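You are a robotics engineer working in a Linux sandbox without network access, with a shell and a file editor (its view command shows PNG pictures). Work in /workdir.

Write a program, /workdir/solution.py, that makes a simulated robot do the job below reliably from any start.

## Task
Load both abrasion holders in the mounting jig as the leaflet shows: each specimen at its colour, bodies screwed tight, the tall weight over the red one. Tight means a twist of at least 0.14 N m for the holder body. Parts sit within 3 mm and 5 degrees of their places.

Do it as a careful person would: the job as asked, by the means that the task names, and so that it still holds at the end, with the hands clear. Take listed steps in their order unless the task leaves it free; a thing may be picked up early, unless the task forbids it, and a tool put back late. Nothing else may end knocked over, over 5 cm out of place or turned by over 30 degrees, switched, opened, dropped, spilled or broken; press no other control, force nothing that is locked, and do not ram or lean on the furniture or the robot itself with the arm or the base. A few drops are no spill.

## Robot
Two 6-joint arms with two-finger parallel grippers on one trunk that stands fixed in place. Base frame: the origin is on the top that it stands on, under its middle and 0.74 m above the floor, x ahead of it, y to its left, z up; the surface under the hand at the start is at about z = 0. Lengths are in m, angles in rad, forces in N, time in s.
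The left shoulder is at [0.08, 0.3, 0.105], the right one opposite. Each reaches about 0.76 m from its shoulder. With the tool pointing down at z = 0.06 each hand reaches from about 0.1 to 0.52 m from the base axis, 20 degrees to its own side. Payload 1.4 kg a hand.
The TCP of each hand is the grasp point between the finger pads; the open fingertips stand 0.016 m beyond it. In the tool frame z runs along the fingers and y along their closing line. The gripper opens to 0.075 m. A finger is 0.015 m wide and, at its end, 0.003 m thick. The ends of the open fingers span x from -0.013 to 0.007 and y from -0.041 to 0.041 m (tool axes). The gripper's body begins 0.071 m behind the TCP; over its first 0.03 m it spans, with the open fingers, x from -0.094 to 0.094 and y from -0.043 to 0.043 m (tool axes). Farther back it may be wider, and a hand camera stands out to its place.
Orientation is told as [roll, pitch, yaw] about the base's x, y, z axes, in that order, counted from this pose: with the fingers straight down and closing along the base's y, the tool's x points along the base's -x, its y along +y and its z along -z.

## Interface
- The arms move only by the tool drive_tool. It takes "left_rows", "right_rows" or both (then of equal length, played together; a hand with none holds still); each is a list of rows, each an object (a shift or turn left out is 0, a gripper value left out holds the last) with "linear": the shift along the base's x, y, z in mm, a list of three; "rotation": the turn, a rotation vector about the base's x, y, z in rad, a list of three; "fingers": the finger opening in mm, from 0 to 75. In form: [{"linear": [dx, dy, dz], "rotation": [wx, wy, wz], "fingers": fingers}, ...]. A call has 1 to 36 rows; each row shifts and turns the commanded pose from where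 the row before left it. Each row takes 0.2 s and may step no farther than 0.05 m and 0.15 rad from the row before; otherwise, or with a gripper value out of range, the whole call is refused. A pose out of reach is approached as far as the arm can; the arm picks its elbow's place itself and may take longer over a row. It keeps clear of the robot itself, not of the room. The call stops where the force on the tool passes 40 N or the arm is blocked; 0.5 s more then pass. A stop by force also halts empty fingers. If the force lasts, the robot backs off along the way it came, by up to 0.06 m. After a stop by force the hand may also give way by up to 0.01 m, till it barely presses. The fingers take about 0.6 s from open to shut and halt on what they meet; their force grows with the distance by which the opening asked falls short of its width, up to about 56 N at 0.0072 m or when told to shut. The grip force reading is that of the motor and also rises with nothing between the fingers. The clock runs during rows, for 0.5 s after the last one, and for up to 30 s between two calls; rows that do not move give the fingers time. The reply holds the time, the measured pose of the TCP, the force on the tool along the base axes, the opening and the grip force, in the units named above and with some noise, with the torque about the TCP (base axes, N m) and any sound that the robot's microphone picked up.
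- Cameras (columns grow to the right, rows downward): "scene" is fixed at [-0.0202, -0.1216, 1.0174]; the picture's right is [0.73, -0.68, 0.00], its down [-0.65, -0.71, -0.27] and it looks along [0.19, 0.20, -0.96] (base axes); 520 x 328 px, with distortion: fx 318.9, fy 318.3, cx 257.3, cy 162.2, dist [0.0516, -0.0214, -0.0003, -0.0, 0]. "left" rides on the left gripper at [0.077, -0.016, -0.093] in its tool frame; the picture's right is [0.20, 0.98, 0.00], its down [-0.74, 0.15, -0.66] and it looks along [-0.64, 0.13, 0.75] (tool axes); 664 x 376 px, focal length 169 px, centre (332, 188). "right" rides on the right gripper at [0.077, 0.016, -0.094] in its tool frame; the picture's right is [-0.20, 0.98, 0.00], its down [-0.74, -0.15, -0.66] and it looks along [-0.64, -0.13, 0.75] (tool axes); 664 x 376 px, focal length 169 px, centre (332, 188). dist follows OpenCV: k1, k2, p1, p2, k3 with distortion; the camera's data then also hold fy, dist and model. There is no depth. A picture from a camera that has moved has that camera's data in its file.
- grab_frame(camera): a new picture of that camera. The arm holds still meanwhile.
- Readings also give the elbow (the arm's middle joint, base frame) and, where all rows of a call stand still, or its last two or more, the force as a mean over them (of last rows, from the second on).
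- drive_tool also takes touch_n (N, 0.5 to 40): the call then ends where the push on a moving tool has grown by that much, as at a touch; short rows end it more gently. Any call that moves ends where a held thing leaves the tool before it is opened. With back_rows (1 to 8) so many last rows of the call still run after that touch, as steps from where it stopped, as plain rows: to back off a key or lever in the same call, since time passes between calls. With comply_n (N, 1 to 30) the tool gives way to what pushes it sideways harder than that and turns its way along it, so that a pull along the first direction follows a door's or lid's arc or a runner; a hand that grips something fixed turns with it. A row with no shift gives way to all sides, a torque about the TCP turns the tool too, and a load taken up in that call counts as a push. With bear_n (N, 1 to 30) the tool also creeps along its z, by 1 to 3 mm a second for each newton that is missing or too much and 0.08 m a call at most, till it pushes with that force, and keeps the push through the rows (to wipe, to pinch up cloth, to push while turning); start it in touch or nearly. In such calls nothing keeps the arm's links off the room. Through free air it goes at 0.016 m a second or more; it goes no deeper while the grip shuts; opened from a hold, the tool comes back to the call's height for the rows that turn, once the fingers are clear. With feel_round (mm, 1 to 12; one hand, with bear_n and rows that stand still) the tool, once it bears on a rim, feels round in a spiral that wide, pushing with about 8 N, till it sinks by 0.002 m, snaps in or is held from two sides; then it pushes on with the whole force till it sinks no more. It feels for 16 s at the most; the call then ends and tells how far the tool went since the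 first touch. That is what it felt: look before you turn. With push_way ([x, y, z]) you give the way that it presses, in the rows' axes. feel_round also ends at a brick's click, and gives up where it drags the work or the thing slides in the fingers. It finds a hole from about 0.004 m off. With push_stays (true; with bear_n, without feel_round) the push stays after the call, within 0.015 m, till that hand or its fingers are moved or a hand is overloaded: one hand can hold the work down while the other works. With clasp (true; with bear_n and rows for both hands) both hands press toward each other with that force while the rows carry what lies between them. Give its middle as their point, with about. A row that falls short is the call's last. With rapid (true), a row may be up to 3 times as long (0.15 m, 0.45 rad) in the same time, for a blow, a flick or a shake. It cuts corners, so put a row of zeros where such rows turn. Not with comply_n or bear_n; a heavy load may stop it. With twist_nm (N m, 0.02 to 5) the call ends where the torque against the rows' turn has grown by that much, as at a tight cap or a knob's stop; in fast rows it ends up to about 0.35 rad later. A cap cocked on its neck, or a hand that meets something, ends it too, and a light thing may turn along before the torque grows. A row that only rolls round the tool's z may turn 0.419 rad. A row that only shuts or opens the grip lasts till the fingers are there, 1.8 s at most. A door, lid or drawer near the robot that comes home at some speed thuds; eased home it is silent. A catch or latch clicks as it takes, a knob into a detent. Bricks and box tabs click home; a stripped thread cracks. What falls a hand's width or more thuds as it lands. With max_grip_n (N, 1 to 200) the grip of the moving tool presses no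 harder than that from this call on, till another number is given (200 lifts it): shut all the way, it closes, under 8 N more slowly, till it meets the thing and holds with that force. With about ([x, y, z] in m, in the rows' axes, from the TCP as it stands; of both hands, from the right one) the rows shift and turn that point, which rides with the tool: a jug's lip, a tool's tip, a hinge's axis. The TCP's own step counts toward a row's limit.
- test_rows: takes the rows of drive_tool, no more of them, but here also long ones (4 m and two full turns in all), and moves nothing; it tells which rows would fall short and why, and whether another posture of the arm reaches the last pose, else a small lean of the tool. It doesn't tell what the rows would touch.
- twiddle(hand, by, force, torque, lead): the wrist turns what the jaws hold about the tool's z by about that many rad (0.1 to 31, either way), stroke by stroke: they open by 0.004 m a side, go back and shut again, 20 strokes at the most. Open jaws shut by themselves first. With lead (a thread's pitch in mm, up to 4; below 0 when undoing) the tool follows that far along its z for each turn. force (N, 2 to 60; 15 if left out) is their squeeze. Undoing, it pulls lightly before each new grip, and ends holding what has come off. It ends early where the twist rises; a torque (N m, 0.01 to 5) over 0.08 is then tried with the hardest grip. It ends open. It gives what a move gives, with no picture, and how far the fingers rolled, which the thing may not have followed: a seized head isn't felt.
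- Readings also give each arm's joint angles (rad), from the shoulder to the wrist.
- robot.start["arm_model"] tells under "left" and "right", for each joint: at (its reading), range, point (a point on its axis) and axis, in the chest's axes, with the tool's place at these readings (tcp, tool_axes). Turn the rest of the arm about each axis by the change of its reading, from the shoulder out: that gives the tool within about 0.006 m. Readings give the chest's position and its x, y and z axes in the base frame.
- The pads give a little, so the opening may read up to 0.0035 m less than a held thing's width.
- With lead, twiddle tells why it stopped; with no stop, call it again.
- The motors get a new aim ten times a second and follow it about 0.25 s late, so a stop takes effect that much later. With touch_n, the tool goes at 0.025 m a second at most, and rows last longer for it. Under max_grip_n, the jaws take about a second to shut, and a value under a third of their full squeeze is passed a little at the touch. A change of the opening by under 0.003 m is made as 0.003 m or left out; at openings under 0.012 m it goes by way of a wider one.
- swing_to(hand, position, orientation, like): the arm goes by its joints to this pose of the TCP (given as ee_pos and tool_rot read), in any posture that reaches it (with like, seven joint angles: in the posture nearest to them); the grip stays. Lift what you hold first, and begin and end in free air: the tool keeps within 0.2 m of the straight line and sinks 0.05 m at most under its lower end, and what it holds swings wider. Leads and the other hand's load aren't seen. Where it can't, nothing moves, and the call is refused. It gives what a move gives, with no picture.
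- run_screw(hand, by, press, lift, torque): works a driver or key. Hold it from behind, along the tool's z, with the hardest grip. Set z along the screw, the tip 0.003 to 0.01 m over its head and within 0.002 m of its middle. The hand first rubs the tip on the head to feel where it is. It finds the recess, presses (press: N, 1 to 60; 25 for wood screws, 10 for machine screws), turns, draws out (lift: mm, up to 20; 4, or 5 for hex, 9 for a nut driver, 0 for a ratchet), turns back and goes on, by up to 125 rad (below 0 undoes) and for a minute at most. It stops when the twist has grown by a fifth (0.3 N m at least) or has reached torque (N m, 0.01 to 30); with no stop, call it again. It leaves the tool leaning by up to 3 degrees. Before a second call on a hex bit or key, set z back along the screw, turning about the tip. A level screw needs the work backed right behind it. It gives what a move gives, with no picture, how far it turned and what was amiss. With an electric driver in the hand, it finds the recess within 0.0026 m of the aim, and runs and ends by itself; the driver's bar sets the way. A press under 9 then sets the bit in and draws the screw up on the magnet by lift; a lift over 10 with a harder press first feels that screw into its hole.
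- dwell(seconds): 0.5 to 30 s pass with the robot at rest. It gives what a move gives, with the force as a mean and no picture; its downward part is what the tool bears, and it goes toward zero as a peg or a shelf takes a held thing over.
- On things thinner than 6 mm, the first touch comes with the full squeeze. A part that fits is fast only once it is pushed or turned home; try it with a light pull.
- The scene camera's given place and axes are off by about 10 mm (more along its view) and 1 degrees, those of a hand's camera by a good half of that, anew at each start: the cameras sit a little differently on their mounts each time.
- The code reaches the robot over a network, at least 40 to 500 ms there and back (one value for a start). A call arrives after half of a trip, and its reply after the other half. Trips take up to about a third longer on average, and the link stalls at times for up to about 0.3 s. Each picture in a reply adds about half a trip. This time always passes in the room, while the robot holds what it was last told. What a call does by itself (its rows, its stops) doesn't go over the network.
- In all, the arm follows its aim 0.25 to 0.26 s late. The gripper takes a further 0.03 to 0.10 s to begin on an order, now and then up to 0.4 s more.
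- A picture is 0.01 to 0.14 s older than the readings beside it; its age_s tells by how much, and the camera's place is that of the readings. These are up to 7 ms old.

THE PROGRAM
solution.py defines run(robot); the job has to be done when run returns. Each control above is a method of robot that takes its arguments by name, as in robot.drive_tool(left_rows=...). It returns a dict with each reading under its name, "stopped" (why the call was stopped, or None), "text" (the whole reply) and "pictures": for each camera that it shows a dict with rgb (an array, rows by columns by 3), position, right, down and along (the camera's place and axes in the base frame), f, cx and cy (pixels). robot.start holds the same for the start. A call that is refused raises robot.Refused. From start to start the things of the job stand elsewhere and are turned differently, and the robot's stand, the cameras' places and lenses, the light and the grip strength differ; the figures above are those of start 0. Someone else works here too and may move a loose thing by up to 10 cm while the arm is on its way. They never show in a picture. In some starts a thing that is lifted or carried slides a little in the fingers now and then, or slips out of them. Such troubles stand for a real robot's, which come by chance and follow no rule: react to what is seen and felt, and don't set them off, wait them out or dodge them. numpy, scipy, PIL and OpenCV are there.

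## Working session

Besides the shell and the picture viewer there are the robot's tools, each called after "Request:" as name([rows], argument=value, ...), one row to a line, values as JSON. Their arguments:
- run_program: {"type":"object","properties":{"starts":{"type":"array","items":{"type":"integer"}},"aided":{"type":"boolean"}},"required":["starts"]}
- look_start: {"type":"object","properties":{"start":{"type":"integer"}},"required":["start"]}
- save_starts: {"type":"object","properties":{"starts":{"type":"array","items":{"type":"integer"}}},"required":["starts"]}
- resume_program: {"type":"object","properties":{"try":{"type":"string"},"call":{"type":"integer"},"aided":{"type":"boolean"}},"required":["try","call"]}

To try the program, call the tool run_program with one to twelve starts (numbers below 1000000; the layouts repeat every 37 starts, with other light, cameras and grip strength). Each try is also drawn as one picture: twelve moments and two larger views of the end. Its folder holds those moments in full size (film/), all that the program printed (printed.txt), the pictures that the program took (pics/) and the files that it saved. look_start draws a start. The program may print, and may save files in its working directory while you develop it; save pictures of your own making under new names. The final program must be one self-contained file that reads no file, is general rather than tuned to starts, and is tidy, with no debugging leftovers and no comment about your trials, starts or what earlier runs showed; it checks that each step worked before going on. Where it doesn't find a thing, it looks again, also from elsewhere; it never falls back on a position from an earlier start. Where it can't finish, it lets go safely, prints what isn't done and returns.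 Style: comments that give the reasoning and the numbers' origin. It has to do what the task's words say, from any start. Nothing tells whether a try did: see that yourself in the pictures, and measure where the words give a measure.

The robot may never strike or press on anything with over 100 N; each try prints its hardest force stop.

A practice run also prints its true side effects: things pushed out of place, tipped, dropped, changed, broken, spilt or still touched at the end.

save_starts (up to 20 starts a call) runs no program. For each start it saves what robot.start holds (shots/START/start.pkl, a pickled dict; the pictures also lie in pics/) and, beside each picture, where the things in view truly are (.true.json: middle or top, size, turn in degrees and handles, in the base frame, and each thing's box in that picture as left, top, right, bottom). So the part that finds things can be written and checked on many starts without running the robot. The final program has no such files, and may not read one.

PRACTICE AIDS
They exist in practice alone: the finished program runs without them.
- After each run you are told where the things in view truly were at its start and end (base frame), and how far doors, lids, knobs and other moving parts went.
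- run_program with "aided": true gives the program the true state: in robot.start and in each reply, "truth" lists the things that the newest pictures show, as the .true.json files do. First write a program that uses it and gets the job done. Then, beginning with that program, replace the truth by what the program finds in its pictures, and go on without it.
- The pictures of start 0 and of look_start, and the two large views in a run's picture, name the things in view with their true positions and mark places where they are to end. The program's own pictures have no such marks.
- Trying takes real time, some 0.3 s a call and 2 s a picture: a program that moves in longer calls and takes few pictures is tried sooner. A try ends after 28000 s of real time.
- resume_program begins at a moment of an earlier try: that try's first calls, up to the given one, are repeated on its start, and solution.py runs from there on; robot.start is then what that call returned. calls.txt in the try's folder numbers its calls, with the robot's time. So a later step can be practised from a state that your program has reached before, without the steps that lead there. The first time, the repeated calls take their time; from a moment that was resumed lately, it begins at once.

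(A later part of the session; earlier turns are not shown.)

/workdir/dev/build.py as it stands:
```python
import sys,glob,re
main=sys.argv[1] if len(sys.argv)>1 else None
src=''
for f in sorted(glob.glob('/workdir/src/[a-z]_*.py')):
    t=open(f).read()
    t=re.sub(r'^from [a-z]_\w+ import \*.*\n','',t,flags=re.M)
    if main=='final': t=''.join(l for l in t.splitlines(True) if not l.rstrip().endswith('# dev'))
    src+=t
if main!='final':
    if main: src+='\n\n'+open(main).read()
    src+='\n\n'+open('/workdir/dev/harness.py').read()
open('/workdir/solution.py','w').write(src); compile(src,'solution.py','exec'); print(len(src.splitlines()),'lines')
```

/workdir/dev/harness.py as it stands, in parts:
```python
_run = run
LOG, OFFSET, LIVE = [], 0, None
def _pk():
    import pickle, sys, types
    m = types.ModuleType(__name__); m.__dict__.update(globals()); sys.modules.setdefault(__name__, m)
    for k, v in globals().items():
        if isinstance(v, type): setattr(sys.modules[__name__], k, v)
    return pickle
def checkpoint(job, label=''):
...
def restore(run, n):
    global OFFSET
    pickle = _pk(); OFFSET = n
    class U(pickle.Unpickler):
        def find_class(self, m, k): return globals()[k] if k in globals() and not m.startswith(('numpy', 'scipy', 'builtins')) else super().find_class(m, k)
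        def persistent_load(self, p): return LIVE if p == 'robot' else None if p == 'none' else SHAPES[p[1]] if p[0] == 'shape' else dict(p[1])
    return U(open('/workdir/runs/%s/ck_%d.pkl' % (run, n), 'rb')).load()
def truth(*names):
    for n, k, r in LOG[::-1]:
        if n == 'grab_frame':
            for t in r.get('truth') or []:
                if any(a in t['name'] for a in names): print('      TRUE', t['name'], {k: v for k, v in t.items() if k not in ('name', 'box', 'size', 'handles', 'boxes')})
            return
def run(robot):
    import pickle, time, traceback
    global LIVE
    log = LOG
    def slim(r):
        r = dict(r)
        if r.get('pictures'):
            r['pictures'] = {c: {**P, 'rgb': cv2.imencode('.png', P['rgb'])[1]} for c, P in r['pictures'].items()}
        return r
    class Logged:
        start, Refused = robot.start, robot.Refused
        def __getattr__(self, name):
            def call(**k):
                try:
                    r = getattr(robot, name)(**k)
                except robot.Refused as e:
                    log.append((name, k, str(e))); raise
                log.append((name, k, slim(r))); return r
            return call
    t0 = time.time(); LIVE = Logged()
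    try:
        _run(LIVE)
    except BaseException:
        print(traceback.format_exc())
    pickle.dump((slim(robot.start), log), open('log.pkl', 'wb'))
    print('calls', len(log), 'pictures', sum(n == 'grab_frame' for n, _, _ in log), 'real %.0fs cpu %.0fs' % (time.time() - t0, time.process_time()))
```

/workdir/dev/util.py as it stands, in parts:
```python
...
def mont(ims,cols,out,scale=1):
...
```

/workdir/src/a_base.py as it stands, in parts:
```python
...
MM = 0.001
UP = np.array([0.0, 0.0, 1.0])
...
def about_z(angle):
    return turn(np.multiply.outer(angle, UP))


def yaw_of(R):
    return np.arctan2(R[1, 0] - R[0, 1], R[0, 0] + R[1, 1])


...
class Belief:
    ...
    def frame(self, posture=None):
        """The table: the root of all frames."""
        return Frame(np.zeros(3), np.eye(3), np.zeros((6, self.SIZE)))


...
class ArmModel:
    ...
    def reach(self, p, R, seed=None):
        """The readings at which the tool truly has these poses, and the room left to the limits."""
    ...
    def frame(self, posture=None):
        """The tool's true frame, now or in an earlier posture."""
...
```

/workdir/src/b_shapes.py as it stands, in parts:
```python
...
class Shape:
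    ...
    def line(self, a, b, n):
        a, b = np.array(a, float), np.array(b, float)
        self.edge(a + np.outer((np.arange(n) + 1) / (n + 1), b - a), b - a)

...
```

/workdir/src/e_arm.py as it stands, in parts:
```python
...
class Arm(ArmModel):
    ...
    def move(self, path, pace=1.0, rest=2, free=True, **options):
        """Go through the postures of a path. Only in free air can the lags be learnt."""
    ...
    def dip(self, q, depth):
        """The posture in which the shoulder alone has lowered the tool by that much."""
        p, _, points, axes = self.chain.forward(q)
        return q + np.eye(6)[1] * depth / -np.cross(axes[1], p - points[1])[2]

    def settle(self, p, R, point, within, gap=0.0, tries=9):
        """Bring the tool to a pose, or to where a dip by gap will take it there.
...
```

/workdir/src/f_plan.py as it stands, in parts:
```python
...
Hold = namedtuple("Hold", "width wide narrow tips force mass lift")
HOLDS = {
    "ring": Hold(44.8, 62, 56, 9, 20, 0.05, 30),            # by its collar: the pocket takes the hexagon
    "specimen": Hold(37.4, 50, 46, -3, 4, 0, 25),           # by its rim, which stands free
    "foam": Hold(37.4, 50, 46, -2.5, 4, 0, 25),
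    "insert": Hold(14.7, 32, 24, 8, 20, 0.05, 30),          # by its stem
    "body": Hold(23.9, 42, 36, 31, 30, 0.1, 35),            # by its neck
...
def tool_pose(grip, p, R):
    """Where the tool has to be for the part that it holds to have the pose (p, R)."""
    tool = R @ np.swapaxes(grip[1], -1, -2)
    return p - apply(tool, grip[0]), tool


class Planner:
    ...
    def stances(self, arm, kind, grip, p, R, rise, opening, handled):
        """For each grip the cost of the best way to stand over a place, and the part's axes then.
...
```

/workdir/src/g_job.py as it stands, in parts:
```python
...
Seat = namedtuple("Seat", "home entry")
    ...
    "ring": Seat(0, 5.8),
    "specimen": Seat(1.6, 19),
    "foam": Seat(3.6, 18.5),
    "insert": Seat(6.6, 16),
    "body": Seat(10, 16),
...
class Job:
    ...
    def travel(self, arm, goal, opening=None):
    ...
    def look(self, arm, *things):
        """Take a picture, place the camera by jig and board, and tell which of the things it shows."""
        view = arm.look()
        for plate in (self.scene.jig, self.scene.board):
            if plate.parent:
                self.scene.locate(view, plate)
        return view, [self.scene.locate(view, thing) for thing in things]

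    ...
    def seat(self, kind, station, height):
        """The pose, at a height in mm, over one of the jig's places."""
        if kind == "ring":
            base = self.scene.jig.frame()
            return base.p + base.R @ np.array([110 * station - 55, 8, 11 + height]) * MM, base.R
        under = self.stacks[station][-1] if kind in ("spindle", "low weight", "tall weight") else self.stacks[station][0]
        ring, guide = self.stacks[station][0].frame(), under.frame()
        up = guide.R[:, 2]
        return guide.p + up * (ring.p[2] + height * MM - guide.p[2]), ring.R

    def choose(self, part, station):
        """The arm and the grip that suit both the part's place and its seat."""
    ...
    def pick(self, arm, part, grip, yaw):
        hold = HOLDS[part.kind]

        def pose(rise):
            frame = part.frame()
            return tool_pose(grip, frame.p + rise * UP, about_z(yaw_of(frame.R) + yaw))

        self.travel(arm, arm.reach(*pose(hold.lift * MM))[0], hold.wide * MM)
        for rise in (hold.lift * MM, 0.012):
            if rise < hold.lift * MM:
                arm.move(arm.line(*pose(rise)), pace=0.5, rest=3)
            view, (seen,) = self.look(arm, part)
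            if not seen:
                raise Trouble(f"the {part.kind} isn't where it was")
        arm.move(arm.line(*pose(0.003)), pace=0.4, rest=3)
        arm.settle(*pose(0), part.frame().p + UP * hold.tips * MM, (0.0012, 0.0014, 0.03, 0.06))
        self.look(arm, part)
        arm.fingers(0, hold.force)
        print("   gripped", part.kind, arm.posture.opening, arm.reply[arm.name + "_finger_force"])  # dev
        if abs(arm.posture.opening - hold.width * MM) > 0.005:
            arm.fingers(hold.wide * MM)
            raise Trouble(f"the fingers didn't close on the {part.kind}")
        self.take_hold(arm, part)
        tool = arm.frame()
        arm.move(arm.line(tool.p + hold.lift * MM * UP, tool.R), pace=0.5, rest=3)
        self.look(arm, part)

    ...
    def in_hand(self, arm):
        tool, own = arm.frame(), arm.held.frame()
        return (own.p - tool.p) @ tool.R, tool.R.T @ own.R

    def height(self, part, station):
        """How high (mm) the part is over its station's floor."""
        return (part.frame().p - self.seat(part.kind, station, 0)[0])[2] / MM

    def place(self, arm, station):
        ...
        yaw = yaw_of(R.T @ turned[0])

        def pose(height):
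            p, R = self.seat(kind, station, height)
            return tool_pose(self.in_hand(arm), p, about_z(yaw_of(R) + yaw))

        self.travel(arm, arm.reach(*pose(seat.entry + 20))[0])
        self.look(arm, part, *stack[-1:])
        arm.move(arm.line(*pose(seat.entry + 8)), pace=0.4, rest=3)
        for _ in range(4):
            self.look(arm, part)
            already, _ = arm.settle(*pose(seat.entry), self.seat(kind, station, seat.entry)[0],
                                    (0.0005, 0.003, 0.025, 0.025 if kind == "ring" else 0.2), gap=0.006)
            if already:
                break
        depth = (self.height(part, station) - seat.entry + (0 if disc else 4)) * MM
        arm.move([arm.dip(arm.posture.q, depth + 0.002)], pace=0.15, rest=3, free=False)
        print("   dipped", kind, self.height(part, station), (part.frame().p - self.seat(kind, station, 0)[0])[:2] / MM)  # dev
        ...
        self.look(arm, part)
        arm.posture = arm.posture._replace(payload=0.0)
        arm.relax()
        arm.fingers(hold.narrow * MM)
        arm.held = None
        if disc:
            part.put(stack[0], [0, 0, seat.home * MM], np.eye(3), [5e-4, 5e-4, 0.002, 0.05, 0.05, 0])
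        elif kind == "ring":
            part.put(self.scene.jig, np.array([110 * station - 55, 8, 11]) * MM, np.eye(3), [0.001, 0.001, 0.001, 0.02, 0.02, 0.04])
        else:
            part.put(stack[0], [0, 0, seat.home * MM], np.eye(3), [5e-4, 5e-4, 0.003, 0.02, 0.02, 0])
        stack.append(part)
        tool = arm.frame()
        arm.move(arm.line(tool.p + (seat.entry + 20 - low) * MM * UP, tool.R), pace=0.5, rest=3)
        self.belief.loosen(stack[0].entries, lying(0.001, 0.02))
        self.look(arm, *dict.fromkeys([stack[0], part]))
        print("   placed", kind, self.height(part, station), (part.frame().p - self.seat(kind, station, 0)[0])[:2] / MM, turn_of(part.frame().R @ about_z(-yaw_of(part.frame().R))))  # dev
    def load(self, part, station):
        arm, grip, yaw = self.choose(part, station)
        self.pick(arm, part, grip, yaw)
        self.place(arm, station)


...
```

```bash
cd /workdir && ls runs/011_start0 && grep -v "fit " runs/011_start0/printed.txt | cut -c1-170 | head -120
```

```text
calls.txt
ck_102.pkl
ck_143.pkl
ck_188.pkl
ck_40.pkl
ck_79.pkl
film
film.png
log.pkl
pics
printed.txt
solution.py
   find ring 1.1 [0.141 0.187 0.   ] True
   find ring 1.08 [0.164 0.384 0.   ] True
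   find body 1.06 [ 0.171 -0.073  0.   ] True
   find tall weight 1.06 [ 0.297 -0.091  0.   ] True
   find insert 1.02 [ 0.189 -0.192  0.   ] True
   find insert 0.98 [0.143 0.035 0.   ] True
   find low weight 0.91 [ 0.385 -0.094  0.   ] True
   find body 0.86 [0.368 0.024 0.   ] True
== ck 40 ('ring', 0)
  choose ring 0 0.5559538542022486 ('left', array([0.54, 0.02, 0.  ]))
      settle left [-0.4 -0.1 -2.2  4.5 -0.8 -1.9]
      settle left [  0.3   0.4   0.8  14.7 -11.7  -0.2]
   gripped ring 0.044 16.7
      settle left [  1.9  -1.4  -4.9 -15.1 -34.3  -0.6]
      settle left [  0.8  -0.6   0.1 -12.8 -30.   -4.2]
      settle left [  0.8  -0.6   0.4 -12.2 -28.8  -4.2]
      settle left [ -1.3   1.1   1.   -9.7 -18.8  -9. ]
      settle left [  0.8  -0.6   0.7 -15.1 -26.   -3.4]
      settle left [  0.3   0.1   0.5 -13.5 -24.7  -7.5]
      settle left [ -0.9   0.6   0.7 -10.4 -20.3  -3.9]
      settle left [ -0.2   0.    0.9 -14.2 -21.2  -3.3]
      settle left [ -0.1   0.    0.9 -14.2 -21.3  -1.5]
      settle left [  0.1   0.    0.9 -14.2 -21.3  -1.5]
      settle left [  0.1   0.2   1.2 -12.2 -22.5  -2.6]
      settle left [  0.1  -0.2   0.9 -13.6 -24.2   2.3]
      settle left [  0.5  -0.3   1.3 -13.3 -23.4  -1.2]
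      settle left [ -0.6   0.5   1.2 -11.1 -20.1  -3.6]
      settle left [ -0.2   0.1   1.  -13.3 -21.7  -1.5]
      settle left [  0.5  -0.2   1.1 -13.6 -24.   -0. ]
      settle left [ -0.2  -0.1  -1.6 -13.4 -21.8   1.2]
      settle left [ -0.1   0.3  -0.2 -11.3 -19.7  -1.3]
      settle left [  0.1   0.3  -0.2 -10.9 -21.6  -0.5]
   dipped ring 2.3101390822487833 [-1.284  0.404]
   pressed ring 1.9053187484895129 [-0.977  0.077]
   placed ring 0.9226439228119474 [-0.365  0.069] [-0.034 -0.004 -0.   ]
      TRUE holder ring {'centre': [0.29, 0.165, 0.02], 'yaw': 89.0, 'tilt': 0, 'foot_top_z': [0.012, 0.028]}
      TRUE holder ring {'centre': [0.145, 0.185, 0.008], 'yaw': -128.0, 'tilt': 0, 'foot_top_z': [0.0, 0.016]}
== ck 79 ('ring', 1)
  choose ring 1 0.5273670140110435 ('left', array([0.53, 0.  , 0.  ]))
      settle left [ 0.6  0.3 -2.8 -2.3 -3.7  3.5]
      settle left [  0.4  -0.5   0.7 -14.9 -13.2   6. ]
   gripped ring 0.044 17.2
      settle left [  0.7  -0.2  -3.5  -8.6  -9.6 -10.3]
      settle left [ 0.2 -0.3 -1.1 -8.8 -9.3 -2.8]
      settle left [ 0.4 -0.  -0.9 -7.1 -6.8 -5.2]
   dipped ring 1.3299259119775255 [-0.613  0.343]
   pressed ring 0.42092702313585756 [-0.017 -0.191]
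   placed ring 0.8404053780568487 [-0.239 -0.229] [0.01  0.007 0.   ]
      TRUE holder ring {'centre': [0.29, 0.165, 0.02], 'yaw': 89.0, 'tilt': 0, 'foot_top_z': [0.012, 0.028]}
      TRUE holder ring {'centre': [0.29, 0.055, 0.02], 'yaw': -150.0, 'tilt': 0, 'foot_top_z': [0.012, 0.028]}
== ck 102 ('specimen', 0)
  choose specimen 0 0.5668323412828111 ('left', array([0.56, 0.  , 0.  ]))
      settle left [-0.1  0.6 -2.8 -1.3 -0.2  1.8]
      settle left [-0.6 -0.1 -0.7 -2.9 -0.7  1.8]
   gripped specimen 0.0365 6.9
      settle left [  2.6  -1.   -2.6 -15.3 -33.6   0.3]
      settle left [ -0.9   0.4   0.7  -7.6 -18.5  10. ]
      settle left [ -0.6  -0.3   0.9 -11.  -17.8   6.7]
      settle left [  0.   -0.3   0.9 -12.1 -19.4  -2.3]
      settle left [  0.2  -0.3   0.9 -11.4 -22.9  -1.4]
      settle left [  0.4  -0.3   0.3 -13.5 -23.4  -9.4]
      settle left [  0.2  -0.2   0.1 -13.4 -23.  -10.2]
      settle left [  0.3  -0.1   0.1 -13.5 -23.2 -11. ]
      settle left [  0.3  -0.1   0.1 -13.5 -23.2 -11. ]
      settle left [  0.3  -0.1   0.1 -13.5 -23.2 -11. ]
      settle left [  0.3  -0.2   0.1 -13.5 -23.2 -11.2]
      settle left [  0.4  -0.3   0.2 -13.  -22.2 -10.1]
      settle left [ -1.5   1.    0.5  -7.1 -14.  -10.7]
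      settle left [ -1.    0.6   0.7  -8.7 -13.8  -7. ]
      settle left [ -1.2   0.9   0.8  -7.2 -14.2  -7.8]
      settle left [ -1.4   0.4   0.6  -8.6 -15.    2. ]
      settle left [  1.6  -1.4   0.1 -17.2 -27.4  -1.3]
      settle left [  1.7  -0.9   0.1 -15.4 -26.8  -8.5]
      settle left [  0.6  -0.2   0.4 -12.5 -20.9 -10. ]
      settle left [  0.5  -0.2   0.3 -12.6 -21.1 -10. ]
      settle left [ -0.3   0.4   0.5 -10.6 -17.2 -13. ]
      settle left [  0.3   0.3   0.4  -9.6 -20.8 -12.7]
   dipped specimen 20.30847482151055 [ 1.132 -0.28 ]
   placed specimen 1.598030359999055 [0.021 0.077] [-0.048  0.013 -0.   ]
      TRUE blue specimen disc {'centre': [0.29, 0.165, 0.015], 'yaw': -134.0, 'tilt': 0, 'foot_top_z': [0.014, 0.016]}
      TRUE red specimen disc {'centre': [0.352, 0.348, 0.021], 'yaw': -91.0, 'tilt': 0, 'foot_top_z': [0.02, 0.022]}
      TRUE specimen board {'centre': [0.382, 0.347, 0.017], 'yaw': -91.0, 'tilt': 0, 'foot_top_z': [0.0, 0.034]}
== ck 143 ('specimen', 1)
  choose specimen 1 0.5867570702352256 ('left', array([0.59, 0.  , 0.  ]))
      settle left [ 0.3  0.2 -3.9 -4.5  5.6 -0.1]
      settle left [ 1.4  0.4  1.4 -1.2 -8.9  0.6]
      settle left [ 1.   0.7  0.8 -2.  -6.5  1. ]
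      settle left [-0.1  0.5  0.  -3.  -0.2  4.5]
   gripped specimen 0.0365 6.8
      settle left [  1.8  -1.2  -4.  -24.7 -26.3  -3.6]
      settle left [  0.4  -0.3   1.2 -16.1 -16.8   3. ]
      settle left [  0.7  -0.3   1.3 -17.8 -20.8   3.1]
      settle left [ -0.3  -0.2   0.9 -16.7 -17.9  10.8]
      settle left [  0.   -0.2   0.9 -17.6 -22.6   9.3]
      settle left [  0.   -0.2   0.9 -18.2 -22.1   5.2]
      settle left [  0.   -0.2   0.9 -18.2 -22.1   5.2]
      settle left [ -0.   -0.3   0.9 -19.8 -20.6  -0.4]
      settle left [  0.2  -0.2   0.9 -20.  -20.5  -7.1]
      settle left [  0.2  -0.2   0.9 -20.  -20.5  -7.1]
      settle left [  0.2  -0.2   0.9 -20.  -20.6  -6.9]
      settle left [  0.4  -0.1   0.9 -19.1 -21.4  -9.7]
      settle left [  0.2  -0.3   0.9 -20.  -20.7  -6.7]
      settle left [  0.2  -0.3   0.9 -20.  -20.6  -7. ]
      settle left [  0.4  -0.5   0.9 -19.9 -23.1  -8. ]
      settle left [ -1.5   1.3   1.2 -12.  -15.7  -8.5]
      settle left [  0.4  -0.5   1.1 -20.  -22.  -17.1]
      settle left [  0.1   0.1   0.9 -18.6 -22.4 -15.9]
      settle left [ -0.5   0.3   0.9 -17.3 -18.8 -15.5]
      settle left [ -0.1   0.4   0.7 -18.7 -19.9 -24.2]
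      settle left [  0.    0.2   0.7 -19.4 -20.8 -22.1]
      settle left [ -0.    0.2   0.6 -19.5 -20.9 -22.1]
      settle left [  0.    0.1   0.6 -19.5 -21.  -22. ]
      settle left [ -0.2  -0.2   0.7 -18.7 -20.3 -12.6]
   dipped specimen 19.54931549916062 [0.251 0.15 ]
   placed specimen 1.5998334420162275 [ 0.019 -0.014] [0.009 0.012 0.   ]
      TRUE blue specimen disc {'centre': [0.29, 0.165, 0.015], 'yaw': -134.0, 'tilt': 0, 'foot_top_z': [0.014, 0.016]}
      TRUE red specimen disc {'centre': [0.29, 0.055, 0.015], 'yaw': -165.0, 'tilt': 0, 'foot_top_z': [0.014, 0.016]}
      TRUE specimen board {'centre': [0.382, 0.347, 0.017], 'yaw': -91.0, 'tilt': 0, 'foot_top_z': [0.0, 0.034]}
== ck 188 ('foam', 0)
  choose foam 0 0.48496068185192287 ('left', array([0.48, 0.  , 0.  ]))
```

View /workdir/runs/011_start0/film.png

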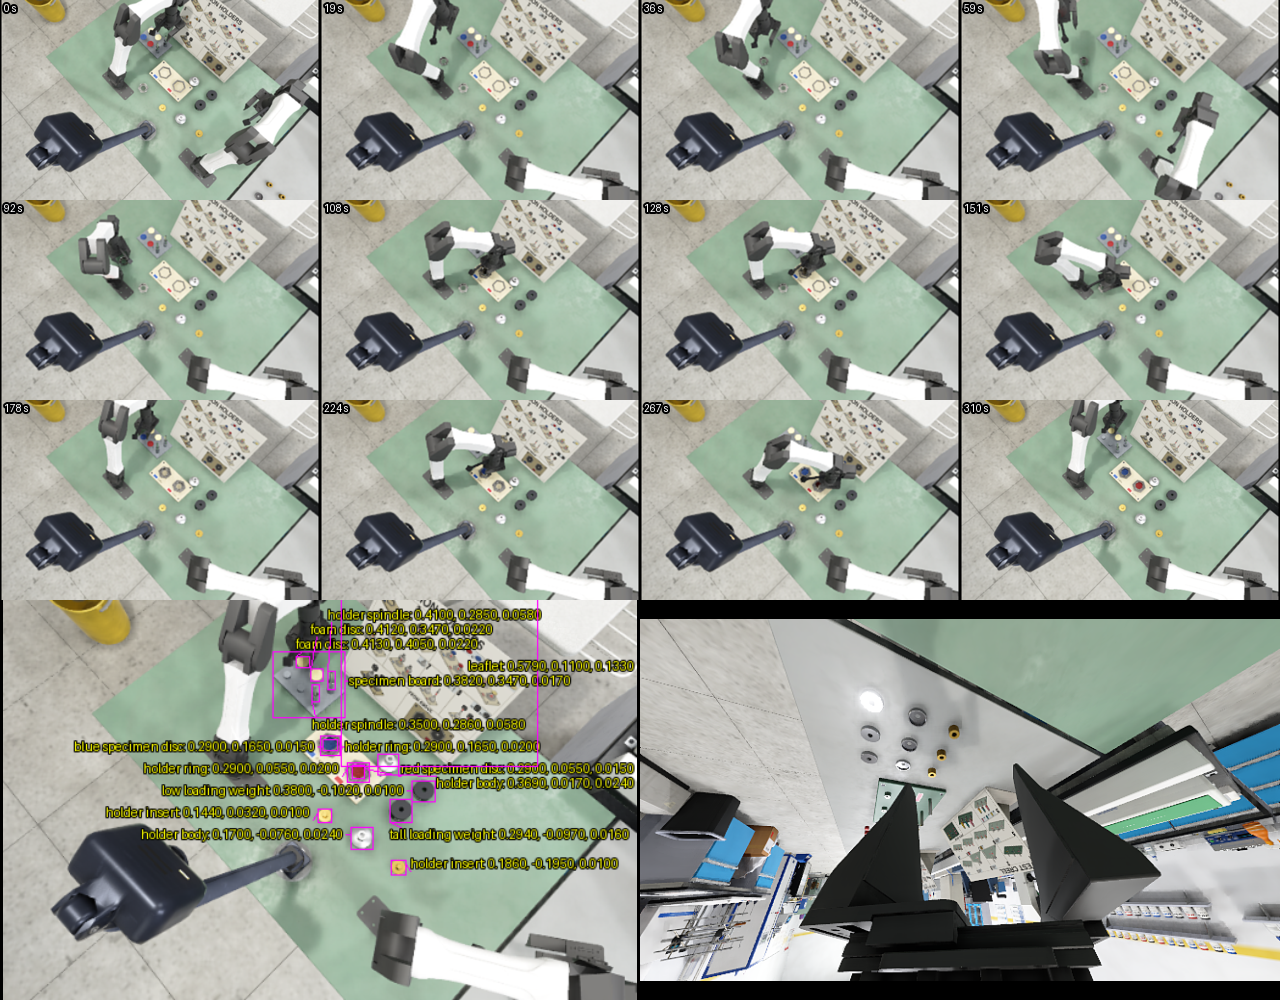

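```bash
cd /workdir && python - <<'EOF'
f='/workdir/src/g_job.py'; t=open(f).read()
t=t.replace("110 * station - 55, 8, 11 + height","110 * station - 55, 8, 12 + height").replace("110 * station - 55, 8, 11]","110 * station - 55, 8, 12]")
t=t.replace("        arm.move(arm.line(*pose(seat.entry + 8)), pace=0.4, rest=3)\n","        arm.move([arm.dip(arm.reach(*pose(seat.entry), arm.posture.q)[0], -0.007)], pace=0.4, rest=3)\n")
t=t.replace("hold.width * MM) > 0.005:","hold.width * MM) > 0.008:")
t=t.replace('"specimen": Seat(1.6, 19),','"specimen": Seat(2, 18),').replace('Seat(3.6, 18.5)','Seat(4, 17.5)').replace('Seat(6.6, 16)','Seat(7, 16)')
open(f,'w').write(t)
f='/workdir/src/f_plan.py'; t=open(f).read()
t=t.replace('Hold(37.4, 50, 46, -3, 4, 0, 25)','Hold(37.4, 50, 46, -3, 2, 0, 25)').replace('Hold(37.4, 50, 46, -2.5, 4, 0, 25)','Hold(37.4, 50, 46, -2.5, 2, 0, 25)')
open(f,'w').write(t)
EOF
cat > tmp/m1.py <<'EOF'
VERBOSE=True
np.set_printoptions(precision=3,suppress=True,linewidth=200)
def run(robot):
    job=restore('011_start0',188); S=job.scene
    for kind in('foam','insert'):
        parts={'specimen':S.specimens,'foam':S.foams}.get(kind) or sorted([p for p in S.loose if p.kind==kind],key=lambda p:-p.frame().p[1])
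        for s in(0,1):
            checkpoint(job,(kind,s)); job.load(parts[s],s); truth(kind)
    checkpoint(job,'end'); print(' \n'*1000)
EOF
python dev/build.py tmp/m1.py
```

```text
1488 lines
```

Request:
resume_program(try="011_start0", call=188, aided=true)

```text
start 0: the program ran to its end; ended at 444 s after 103 calls; force stops 0; side effects: none; picture: runs/012_start0/film.png
truly, at the start (base frame, m): blue specimen disc middle [0.353, 0.408, 0.021], turned -91.0 degrees; foam disc middle [0.413, 0.407, 0.022], turned -91.0 degrees; holder insert middle [0.186, -0.195, 0.01], turned 155.0 degrees; holder spindle middle [0.35, 0.286, 0.058], turned -91.0 degrees; low loading weight middle [0.38, -0.102, 0.01], turned -99.0 degrees; holder ring middle [0.145, 0.185, 0.008], turned -128.0 degrees; red specimen disc middle [0.352, 0.348, 0.021], turned -91.0 degrees; foam disc middle [0.412, 0.347, 0.022], turned -91.0 degrees; holder insert middle [0.144, 0.032, 0.01], turned 72.0 degrees; holder spindle middle [0.41, 0.285, 0.058], turned -91.0 degrees; tall loading weight middle [0.294, -0.097, 0.016], turned -47.0 degrees; holder body middle [0.17, -0.076, 0.024], turned -55.0 degrees; holder body middle [0.369, 0.017, 0.024], turned 97.0 degrees; specimen board middle [0.382, 0.347, 0.017], turned -91.0 degrees; leaflet middle [0.579, 0.11, 0.133], turned -90.0 degrees
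truly, at the end (base frame, m): holder ring middle [0.289, 0.165, 0.02], turned 90.0 degrees; holder insert middle [0.289, 0.056, 0.029], turned -173.0 degrees; low loading weight middle [0.38, -0.102, 0.01], turned -99.0 degrees; holder ring middle [0.29, 0.055, 0.02], turned -150.0 degrees; holder insert middle [0.289, 0.165, 0.031], turned 118.0 degrees; holder spindle middle [0.41, 0.285, 0.058], turned -91.0 degrees; tall loading weight middle [0.294, -0.097, 0.016], turned -47.0 degrees; holder body middle [0.17, -0.076, 0.024], turned -55.0 degrees; holder body middle [0.369, 0.017, 0.024], turned 97.0 degrees; leaflet middle [0.579, 0.11, 0.133], turned -90.0 degrees; specimen board middle [0.382, 0.347, 0.017], turned -91.0 degrees
0.7 False
      fit jig 0.69 183 1.6 True
      fit board 0.58 34 0.5 False
      fit ring 0.39 107 0.6 True
      fit insert 0.60 67 1.5 True
   placed insert 5.806257848653318 [ 0.127 -0.171] [-0.005 -0.018 -0.   ]
      TRUE holder insert {'centre': [0.289, 0.056, 0.029], 'yaw': -173.0, 'tilt': 0, 'foot_top_z': [0.019, 0.039]}
      TRUE holder insert {'centre': [0.289, 0.165, 0.031], 'yaw': 118.0, 'tilt': 7, 'foot_top_z': [0.018, 0.043]}
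== ck 291 end
 
 
 
 
 
 
 
 
 
 
 
 
 
 
 
 
 
 
 
 
 
 
 
 
 
 
 
 
 
 
 
 
 
 
 
 
 
 
 
 
 
 
 
 
 
 
 
 
 
 
 
 
 
 
 
 
 
 
 
 
 
 
 
 
 
 
 
 
 
 
 
 
 
 
 
 
 
 
 
 
 
 
 
 
 
 
 
 
 
 
 
 
 
 
 
 
 
 
 
 
 
 
 
 
 
 
 
 
 
 
 
 
 
 
 
 
 
 
 
 
 
 
 
 
 
 
 
 
 
 
 
 
 
 
 
 
 
 
 
 
 
 
 
 
 
 
 
 
 
 
 
 
 
 
 
 
 
 
 
 
 
 
 
 
 
 
 
 
 
 
 
 
 
 
 
 
 
 
 
 
 
 
 
 
 
 
 
 
 
 
 
 
 
 
 
 
 
 
 
 
 
 
 
 
 
 
 
 
 
 
 
 
 
 
 
 
 
 
 
 
 
 
 
 
 
 
 
 
 
 
 
 
 
 
 
 
 
 
 
 
 
 
 
 
 
 
 
 
 
 
 
 
 
 
 
 
 
 
 
 
 
 
 
 
 
 
 
 
 
 
 
 
 
 
 
 
 
 
 
 
 
 
 
 
 
 
 
 
 
 
 
 
 
 
 
 
 
 
 
 
 
 
 
 
 
 
 
 
 
 
 
 
 
 
 
 
 
 
 
 
 
 
 
 
 
 
 
 
 
 
 
 
 
 
 
 
 
 
 
 
 
 
 
 
 
 
 
 
 
 
 
 
 
 
 
 
 
 
 
 
 
 
 
 
 
 
 
 
 
 
 
 
 
 
 
 
 
 
 
 
 
 
 
 
 
 
 
 
 
 
 
 
 
 
 
 
 
 
 
 
 
 
 
 
 
 
 
 
 
 
 
 
 
 
 
 
 
 
 
 
 
 
 
 
 
 
 
 
 
 
 
 
 
 
 
 
 
 
 
 
 
 
 
 
 
 
 
 
 
 
 
 
 
 
 
 
 
 
 
 
 
 
 
 
 
 
 
 
 
 
 
 
 
 
 
 
 
 
 
 
 
 
 
 
 
 
 
 
 
 
 
 
 
 
 
 
 
 
 
 
 
 
 
 
 
 
 
 
 
 
 
 
 
 
 
 
 
 
 
 
 
 
 
 
 
 
 
 
 
 
 
 
 
 
 
 
 
 
 
 
 
 
 
 
 
 
 
 
 
 
 
 
 
 
 
 
 
 
 
 
 
 
 
 
 
 
 
 
 
 
 
 
 
 
 
 
 
 
 
 
 
 
 
 
 
 
 
 
 
 
 
 
 
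 
 
 
 
 
 
 
 
 
 
 
 
 
 
 
 
 
 
 
 
 
 
 
 
 
 
 
 
 
 
 
 
 
 
 
 
 
 
 
 
 
 
 
 
 
 
 
 
 
 
 
 
 
 
 
 
 
 
 
 
 
 
 
 
 
 
 
 
 
 
 
 
 
 
 
 
 
 
 
 
 
 
 
 
 
 
 
 
 
 
 
 
 
 
 
 
 
 
 
 
 
 
 
 
 
 
 
 
 
 
 
 
 
 
 
 
 
 
 
 
 
 
 
 
 
 
 
 
 
 
 
 
 
 
 
 
 
 
 
 
 
 
 
 
 
 
 
 
 
 
 
 
 
 
 
 
 
 
 
 
 
 
 
 
 
 
 
 
 
 
 
 
 
 
 
 
 
 
 
 
 
 
 
 
 
 
 
 
 
 
 
 
 
 
 
 
 
 
 
 
 
 
 
 
 
 
 
 
 
 
 
 
 
 
 
 
 
 
 
 
 
 
 
 
 
 
 
 
 
 
 
 
 
 
 
 
 
 
 
 
 
 
 
 
 
 
 
 
 
 
 
 
 
 
 
 
 
 
 
 
 
 
 
 
 
 
 
 
 
 
 
 
 
 
 
 
 
 
 
 
 
 
 
 
 
 
 
 
 
 
 
 
 
 
 
 
 
 
 
 
 
 
 
 
 
 
 
 
 
 
 
 
 
 
 
 
 
 
 
 
 
 
 
 
 
 
 
 
 
 
 
 
 
 
 
 
 
 
 
 
 
 
 
 
 
 
 
 
 
 
 
 
 
 
 
 
 
 
 
 
 
 
 
 
 
 
 
 
 
 
 
 
 
 
 
 
 
 
 
 
 
 
 
 
 
 
 
 
 
 
 
 
 
 
 
 
 
 
 
 
 
 
 
 
 
 
 

calls 103 pictures 38 real 210s cpu 9s
```

```bash
cd /workdir && python - <<'EOF'
f='dev/harness.py'; t=open(f).read()
t=t.replace("LOG, OFFSET, LIVE = [], 0, None\n","""LOG, OFFSET, LIVE = [], 0, None
import builtins
np.set_printoptions(precision=3, suppress=True, linewidth=200)
def print(*a):
    with open('out.txt', 'a') as f: builtins.print(*[round(float(x), 3) if isinstance(x, float) else x for x in a], file=f)
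""")
t=t.replace("        print(traceback.format_exc())","        print(traceback.format_exc()); builtins.print(traceback.format_exc()[-200:])")
t=t.replace("    print('calls', len(log)","    builtins.print('calls', len(log)")
open(f,'w').write(t)
EOF
grep -v "fit [jb]" runs/012_start0/printed.txt | grep -v '^ *$' | cut -c1-150 | head -120; ls runs/012_start0/pics | grep png | tr '\n' ' '
```

```text
== ck 188 ('foam', 0)
  choose foam 0 0.48496068185192287 ('left', array([0.48, 0.  , 0.  ]))
      fit foam 0.70 54 1.2 True
      fit foam 0.58 54 1.1 True
      settle left [-0.5 -0.8 -3.6 -0.9  4.6 -0.7]
      settle left [-0.9 -0.7 -0.9 -1.5  6.4 -0.5]
      fit foam 0.63 53 0.6 True
   gripped foam 0.0348 1.9
      fit foam 0.56 40 2.1 True
      fit foam 0.48 40 0.9 True
      fit foam 0.48 40 0.8 True
      settle left [-0.5  0.6 -2.7  1.3  1.3 -4.3]
      settle left [ 0.5 -0.2  1.  -0.3 -0.7 -0.6]
      settle left [ 0.2  0.5 -0.1 -1.1 -0.6  4.2]
      fit foam 0.57 40 0.9 True
      settle left [0.4 0.6 0.3 4.2 3.1 4.9]
      settle left [-0.3  0.1  0.1  2.1  3.8 16. ]
      fit foam 0.57 40 0.6 True
      settle left [-0.1  0.2  0.4  5.1  5.5 15.4]
   dipped foam 16.59298058203189 [0.454 0.966]
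      fit foam 0.56 40 0.6 True
      fit ring 0.45 103 1.3 True
      fit foam 0.70 20 1.8 False
   placed foam 3.9938131778928296 [0.057 0.215] [-0.054  0.014 -0.   ]
      TRUE foam disc {'centre': [0.289, 0.166, 0.017], 'yaw': -136.0, 'tilt': 0, 'foot_top_z': [0.016, 0.019]}
      TRUE foam disc {'centre': [0.412, 0.347, 0.022], 'yaw': -91.0, 'tilt': 0, 'foot_top_z': [0.02, 0.023]}
== ck 213 ('foam', 1)
  choose foam 1 0.6222408389731123 ('left', array([0.62, 0.  , 0.  ]))
      fit foam 0.70 54 1.0 True
      fit foam 0.65 54 1.2 True
      settle left [-0.9  0.3 -3.5 -0.5  5.1  2.9]
      settle left [-0.8 -0.2 -0.2 -2.2  6.7  0.4]
      fit foam 0.67 54 1.0 True
   gripped foam 0.0343 2.2
      fit foam 0.48 37 1.5 True
      fit foam 0.39 38 1.4 True
      fit foam 0.55 38 1.4 True
      settle left [ 0.2 -0.5 -0.   6.4  1.  -0.6]
      settle left [ 0.1 -0.2  0.   6.5  1.6 -5.7]
      fit foam 0.55 37 1.1 True
      settle left [-0.   0.1  0.3 11.1  3.8 -7.2]
   dipped foam 19.19506750786356 [ 0.169 -0.559]
      fit foam 0.54 38 1.0 True
      fit ring 0.45 113 0.8 True
      fit foam 0.72 20 0.9 False
   placed foam 3.999701849930896 [ 0.033 -0.036] [ 0.009  0.008 -0.   ]
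      TRUE foam disc {'centre': [0.289, 0.166, 0.017], 'yaw': -136.0, 'tilt': 0, 'foot_top_z': [0.016, 0.019]}
      TRUE foam disc {'centre': [0.289, 0.055, 0.017], 'yaw': 166.0, 'tilt': 0, 'foot_top_z': [0.016, 0.019]}
== ck 235 ('insert', 0)
  choose insert 0 0.6595160090060221 ('left', array([0.65, 0.01, 0.  ]))
      fit insert 0.45 105 0.3 True
      fit insert 0.43 101 0.4 True
      settle left [-0.1  0.4 -3.   1.8 -2.  -2. ]
      settle left [-0.1  0.2  0.5 -7.  -4.7 -2.1]
      fit insert 0.37 88 1.3 True
   gripped insert 0.014 16.3
      fit insert 0.54 62 3.0 True
      fit insert 0.50 61 1.8 True
      fit insert 0.52 62 1.6 True
      settle left [-0.8 -1.9 -2.1 -2.9 -4.1 -0.2]
      settle left [  0.2   0.5  -1.1  -1.4  -1.2 -52. ]
      settle left [ -0.3   0.7  -0.5  -0.4   2.5 -46.1]
      settle left [ -0.1   0.2   0.4  -0.3   1.3 -34.6]
      fit insert 0.52 62 1.1 True
      settle left [ -0.2   0.2   0.8  -0.1   0.4 -36.9]
   dipped insert 11.870657041961604 [-1.117  1.705]
   pressed insert 3.7356917183835496 [ 2.482 -0.447]
      fit insert 0.20 25 1.4 False
      fit ring 0.44 98 0.9 True
      fit insert 0.27 72 3.2 False
   placed insert 6.987566716111195 [0.113 0.401] [-0.057  0.016  0.   ]
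      TRUE holder insert {'centre': [0.186, -0.195, 0.01], 'yaw': 155.0, 'tilt': 0, 'foot_top_z': [0.0, 0.02]}
      TRUE holder insert {'centre': [0.289, 0.165, 0.031], 'yaw': 118.0, 'tilt': 7, 'foot_top_z': [0.018, 0.043]}
== ck 260 ('insert', 1)
  choose insert 1 1.0571182014104328 ('left', array([0.95, 0.11, 0.24]))
      fit insert 0.59 101 1.4 True
      fit insert 0.53 96 1.4 True
      settle left [ 1.1 -1.8 -0.2 -3.  -0.9  1.5]
      settle left [-0.1  2.9 -5.5 15.5  4.6  0.6]
      settle left [-0.8  3.2 -5.3 16.7  8.1  6.9]
      settle left [-0.1  1.3 -2.2  8.   4.4  5.2]
      settle left [-0.2  1.1 -0.7  7.3  4.3  5.2]
      fit insert 0.52 91 1.2 True
   gripped insert 0.014 16.5
      fit insert 0.51 63 1.6 True
      fit insert 0.40 64 2.2 True
      fit insert 0.36 63 1.4 True
      settle left [-0.6  0.9  1.   2.9 -5.1 -2.8]
      settle left [ 0.5 -0.6  0.4  0.5 -5.8 -1.3]
      settle left [ 0.8 -1.   0.4 -0.1 -5.5  1.8]
      settle left [-0.4 -0.   0.2  3.3 -1.2  0.3]
      fit insert 0.36 63 1.4 True
      settle left [-0.5  0.2  0.5  4.8  0.4  1.7]
      settle left [-0.6 -0.1  0.3  0.3  2.6  2.2]
      settle left [-0.2  0.2  0.2  2.2  1.  -5.2]
      fit insert 0.38 63 0.8 True
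      settle left [-0.2  0.3  0.5  3.3  0.4 -7.2]
   dipped insert 10.093133950052534 [-0.592  0.177]
   pressed insert 5.307472838158842 [-0.706 -0.399]
      fit insert 0.25 27 0.7 False
      fit ring 0.39 107 0.6 True
      fit insert 0.60 67 1.5 True
   placed insert 5.806257848653318 [ 0.127 -0.171] [-0.005 -0.018 -0.   ]
      TRUE holder insert {'centre': [0.289, 0.056, 0.029], 'yaw': -173.0, 'tilt': 0, 'foot_top_z': [0.019, 0.039]}
      TRUE holder insert {'centre': [0.289, 0.165, 0.031], 'yaw': 118.0, 'tilt': 7, 'foot_top_z': [0.018, 0.043]}
== ck 291 end
calls 103 pictures 38 real 210s cpu 9s
222_left.png 225_left.png 227_left.png 230_left.png 233_left.png 235_left.png 238_left.png 241_left.png 243_left.png 245_left.png 249_left.png 252_left.png 254_left.png 257_left.png 260_left.png 262_left.png 265_left.png 267_left.png 269_left.png 273_left.png 275_left.png 277_left.png 280_left.png 284_left.png 286_left.png 288_left.png 292_left.png 295_left.png 300_left.png 302_left.png 304_left.png 310_left.png 314_left.png 316_left.png 318_left.png 322_left.png 325_left.png 328_left.png 333_left.png 
```

```bash
cd /workdir && cat > dev/zm.py <<'EOF'
# usage: zm.py out cols scale run idx... : crop round the fingertips, upright; idx = n-th grab_frame of the log (negative ok)
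import sys,pickle,numpy as np,cv2
sys.path.insert(0,'/workdir/tmp'); from mont import mont
out,cols,k,run=sys.argv[1],int(sys.argv[2]),float(sys.argv[3]),sys.argv[4]
st,log=pickle.load(open('/workdir/runs/%s/log.pkl'%run,'rb'))
pics=[(i+1,c,P) for i,(n,kw,r) in enumerate(log) if n=='grab_frame' for c,P in r['pictures'].items()]
if len(sys.argv)==5: print([(j,p[0]) for j,p in enumerate(pics)]); sys.exit()
ims=[]; half=int(__import__('os').environ.get('H',70))
for a in sys.argv[5:]:
    i,c,P=pics[int(a)]; im=cv2.imdecode(P['rgb'],1)
    cx,cy=332,165
    im=im[max(cy-half,0):cy+half,cx-int(half*1.2):cx+int(half*1.2)][::-1,::-1]
    im=cv2.resize(np.ascontiguousarray(im),None,fx=k,fy=k,interpolation=cv2.INTER_CUBIC)
    cv2.putText(im,'%s #%d'%(a,i),(5,15),0,0.5,(255,0,0),1); ims.append(im)
mont(ims,cols,out,1.0)
EOF
python dev/zm.py x 1 1 012_start0; python dev/zm.py tmp/a.png 3 3 012_start0 7 8 20 23 24 25 26 36 37
```

```text
[(0, 2), (1, 4), (2, 7), (3, 10), (4, 12), (5, 14), (6, 17), (7, 19), (8, 21), (9, 25), (10, 27), (11, 29), (12, 32), (13, 35), (14, 37), (15, 39), (16, 41), (17, 43), (18, 47), (19, 49), (20, 51), (21, 54), (22, 57), (23, 59), (24, 61), (25, 65), (26, 68), (27, 72), (28, 74), (29, 76), (30, 82), (31, 85), (32, 87), (33, 89), (34, 93), (35, 96), (36, 99), (37, 103)]
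```

View /workdir/tmp/a.png

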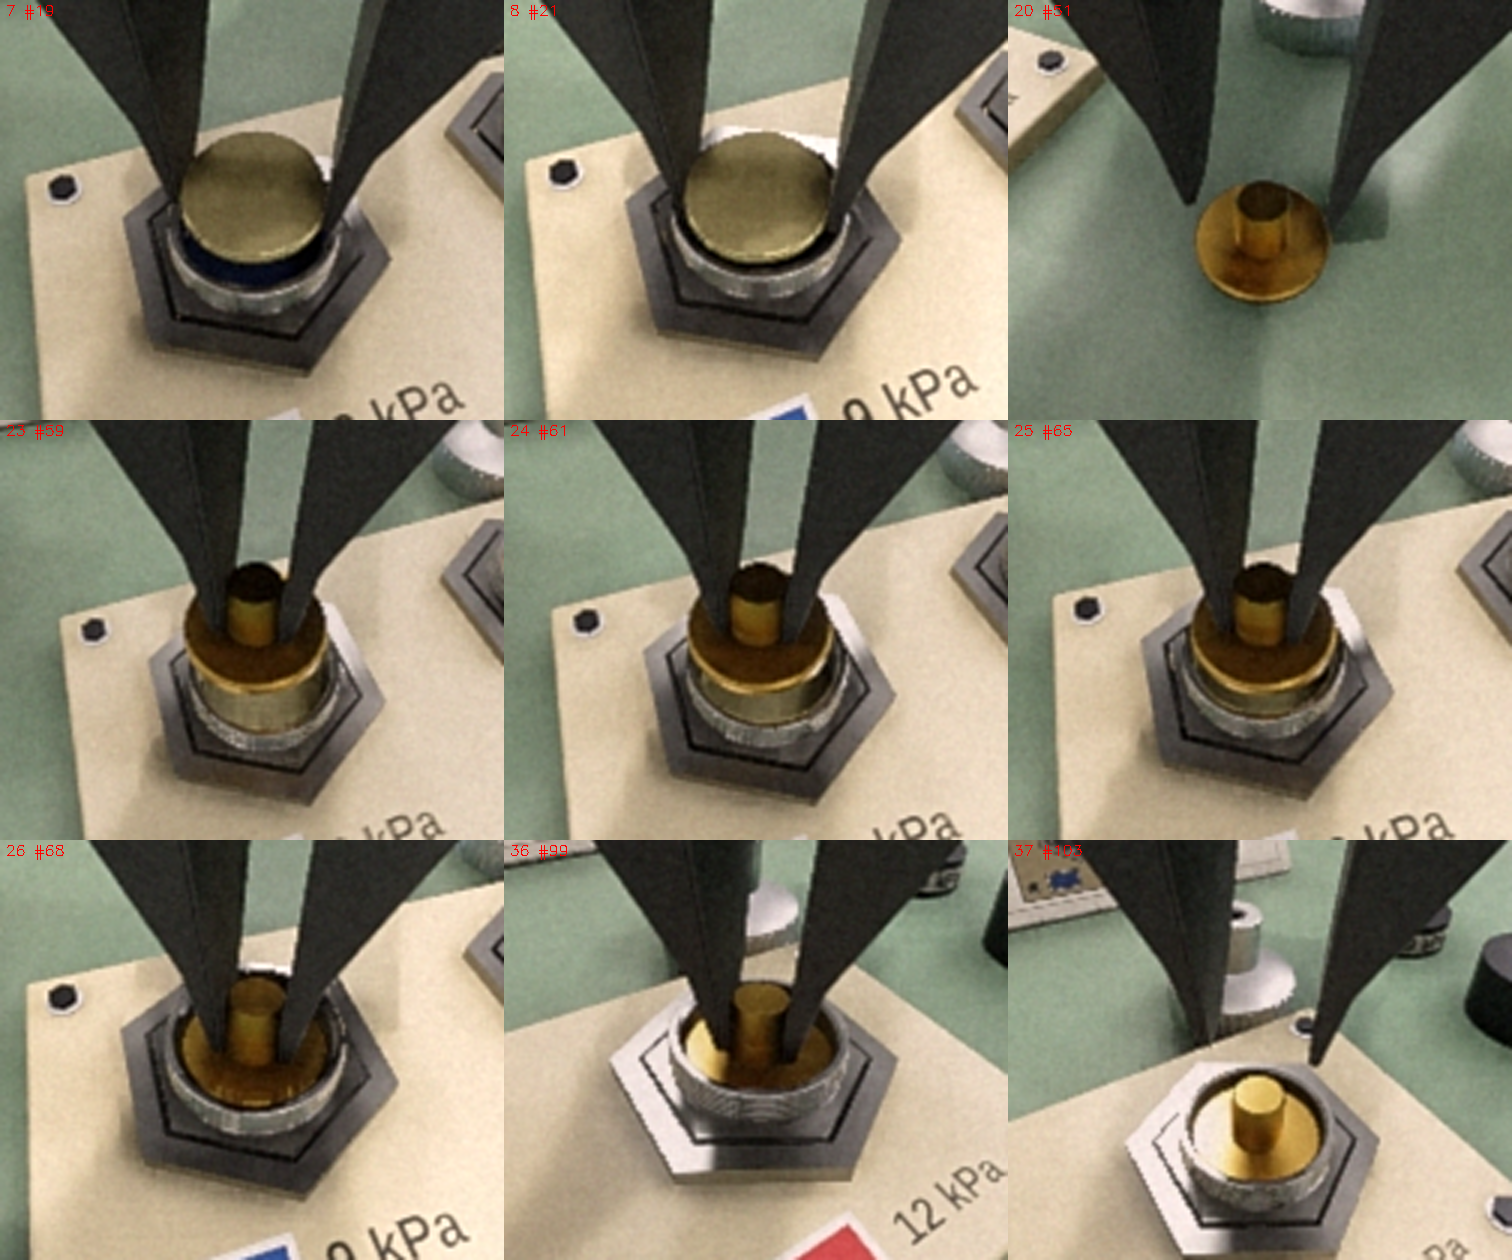

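```bash
cd /workdir && cat > tmp/m1.py <<'EOF'
VERBOSE=False
def run(robot):
    job=restore('012_start0',291); S=job.scene
    part=sorted([p for p in S.loose if p.kind=='body'],key=lambda p:-p.frame().p[1])[0]; s=1
    arm,grip,yaw=job.choose(part,s)
    job.pick(arm,part,grip,yaw)
    kind='body'; seat=Seat(10,18); hold=HOLDS[kind]
    p,R=job.seat(kind,s,10)
    cost,turned=job.planner.stances(arm,kind,tuple(g[None] for g in job.in_hand(arm)),p,R,0.04,0.036,[S.jig,*job.stacks[s]])
    yaw=yaw_of(R.T@turned[0])
    def pose(h):
        p,R=job.seat(kind,s,h); return tool_pose(job.in_hand(arm),p,about_z(yaw_of(R)+yaw))
    job.travel(arm,arm.reach(*pose(45))[0]); job.look(arm,part,job.stacks[s][0])
    arm.move(arm.line(*pose(30)),pace=0.4,rest=3); job.look(arm,part)
    arm.move([arm.dip(arm.reach(*pose(14),arm.posture.q)[0],-0.007)],pace=0.4,rest=3)
    for _ in range(4):
        job.look(arm,part)
        if arm.settle(*pose(14),job.seat(kind,s,14)[0],(0.0005,0.003,0.02,0.2),gap=0.006)[0]: break
    checkpoint(job,'above'); 
    def rep(l):
        r=arm.reply; n=arm.name
        print(l,job.height(part,s),(part.frame().p-job.seat(kind,s,0)[0])[:2]/MM,part.frame().R[:2,2],r[n+'_wrist_force'],r[n+'_ft_torque'],arm.posture.q)
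    rep('above')
    arm.move([arm.dip(arm.posture.q,(job.height(part,s)-10)*MM)],pace=0.15,rest=3,free=False); rep('dip')
    job.look(arm,part); rep('look'); truth('body')
    tool=arm.frame(); arm.move(arm.line(tool.p-0.006*UP,tool.R),pace=0.2,rest=3,free=False); rep('press')
    job.look(arm,part); rep('look'); truth('body')
    checkpoint(job,'on')
    for i in range(4):
        r=arm.call('twiddle',hand=arm.name,by=3.0,force=30,torque=0.2,lead=2.0); print(r['text'][:600]); rep('tw'); arm.look(); truth('body','ring')
EOF
python dev/build.py tmp/m1.py
```

```text
1513 lines
```

Request:
resume_program(try="012_start0", call=291, aided=true)

```text
start 0: the program ran to its end; ended at 693 s after 37 calls; force stops 0; side effects: ab body is still touched; picture: runs/013_start0/film.png
truly, at the start (base frame, m): blue specimen disc middle [0.353, 0.408, 0.021], turned -91.0 degrees; foam disc middle [0.413, 0.407, 0.022], turned -91.0 degrees; holder insert middle [0.186, -0.195, 0.01], turned 155.0 degrees; holder spindle middle [0.35, 0.286, 0.058], turned -91.0 degrees; low loading weight middle [0.38, -0.102, 0.01], turned -99.0 degrees; holder ring middle [0.145, 0.185, 0.008], turned -128.0 degrees; red specimen disc middle [0.352, 0.348, 0.021], turned -91.0 degrees; foam disc middle [0.412, 0.347, 0.022], turned -91.0 degrees; holder insert middle [0.144, 0.032, 0.01], turned 72.0 degrees; holder spindle middle [0.41, 0.285, 0.058], turned -91.0 degrees; tall loading weight middle [0.294, -0.097, 0.016], turned -47.0 degrees; holder body middle [0.17, -0.076, 0.024], turned -55.0 degrees; holder body middle [0.369, 0.017, 0.024], turned 97.0 degrees; specimen board middle [0.382, 0.347, 0.017], turned -91.0 degrees; leaflet middle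 [0.579, 0.11, 0.133], turned -90.0 degrees
truly, at the end (base frame, m): holder ring middle [0.289, 0.165, 0.02], turned 90.0 degrees; holder spindle middle [0.35, 0.286, 0.058], turned -91.0 degrees; low loading weight middle [0.38, -0.102, 0.01], turned -99.0 degrees; holder ring middle [0.29, 0.055, 0.02], turned -150.0 degrees; holder insert middle [0.289, 0.165, 0.031], turned 118.0 degrees; holder spindle middle [0.41, 0.285, 0.058], turned -91.0 degrees; tall loading weight middle [0.294, -0.097, 0.016], turned -47.0 degrees; holder body middle [0.17, -0.076, 0.024], turned -55.0 degrees; holder body middle [0.29, 0.055, 0.047], turned -5.0 degrees; leaflet middle [0.579, 0.11, 0.133], turned -90.0 degrees; specimen board middle [0.382, 0.347, 0.017], turned -91.0 degrees
calls 37 pictures 14 real 331s cpu 3s
```

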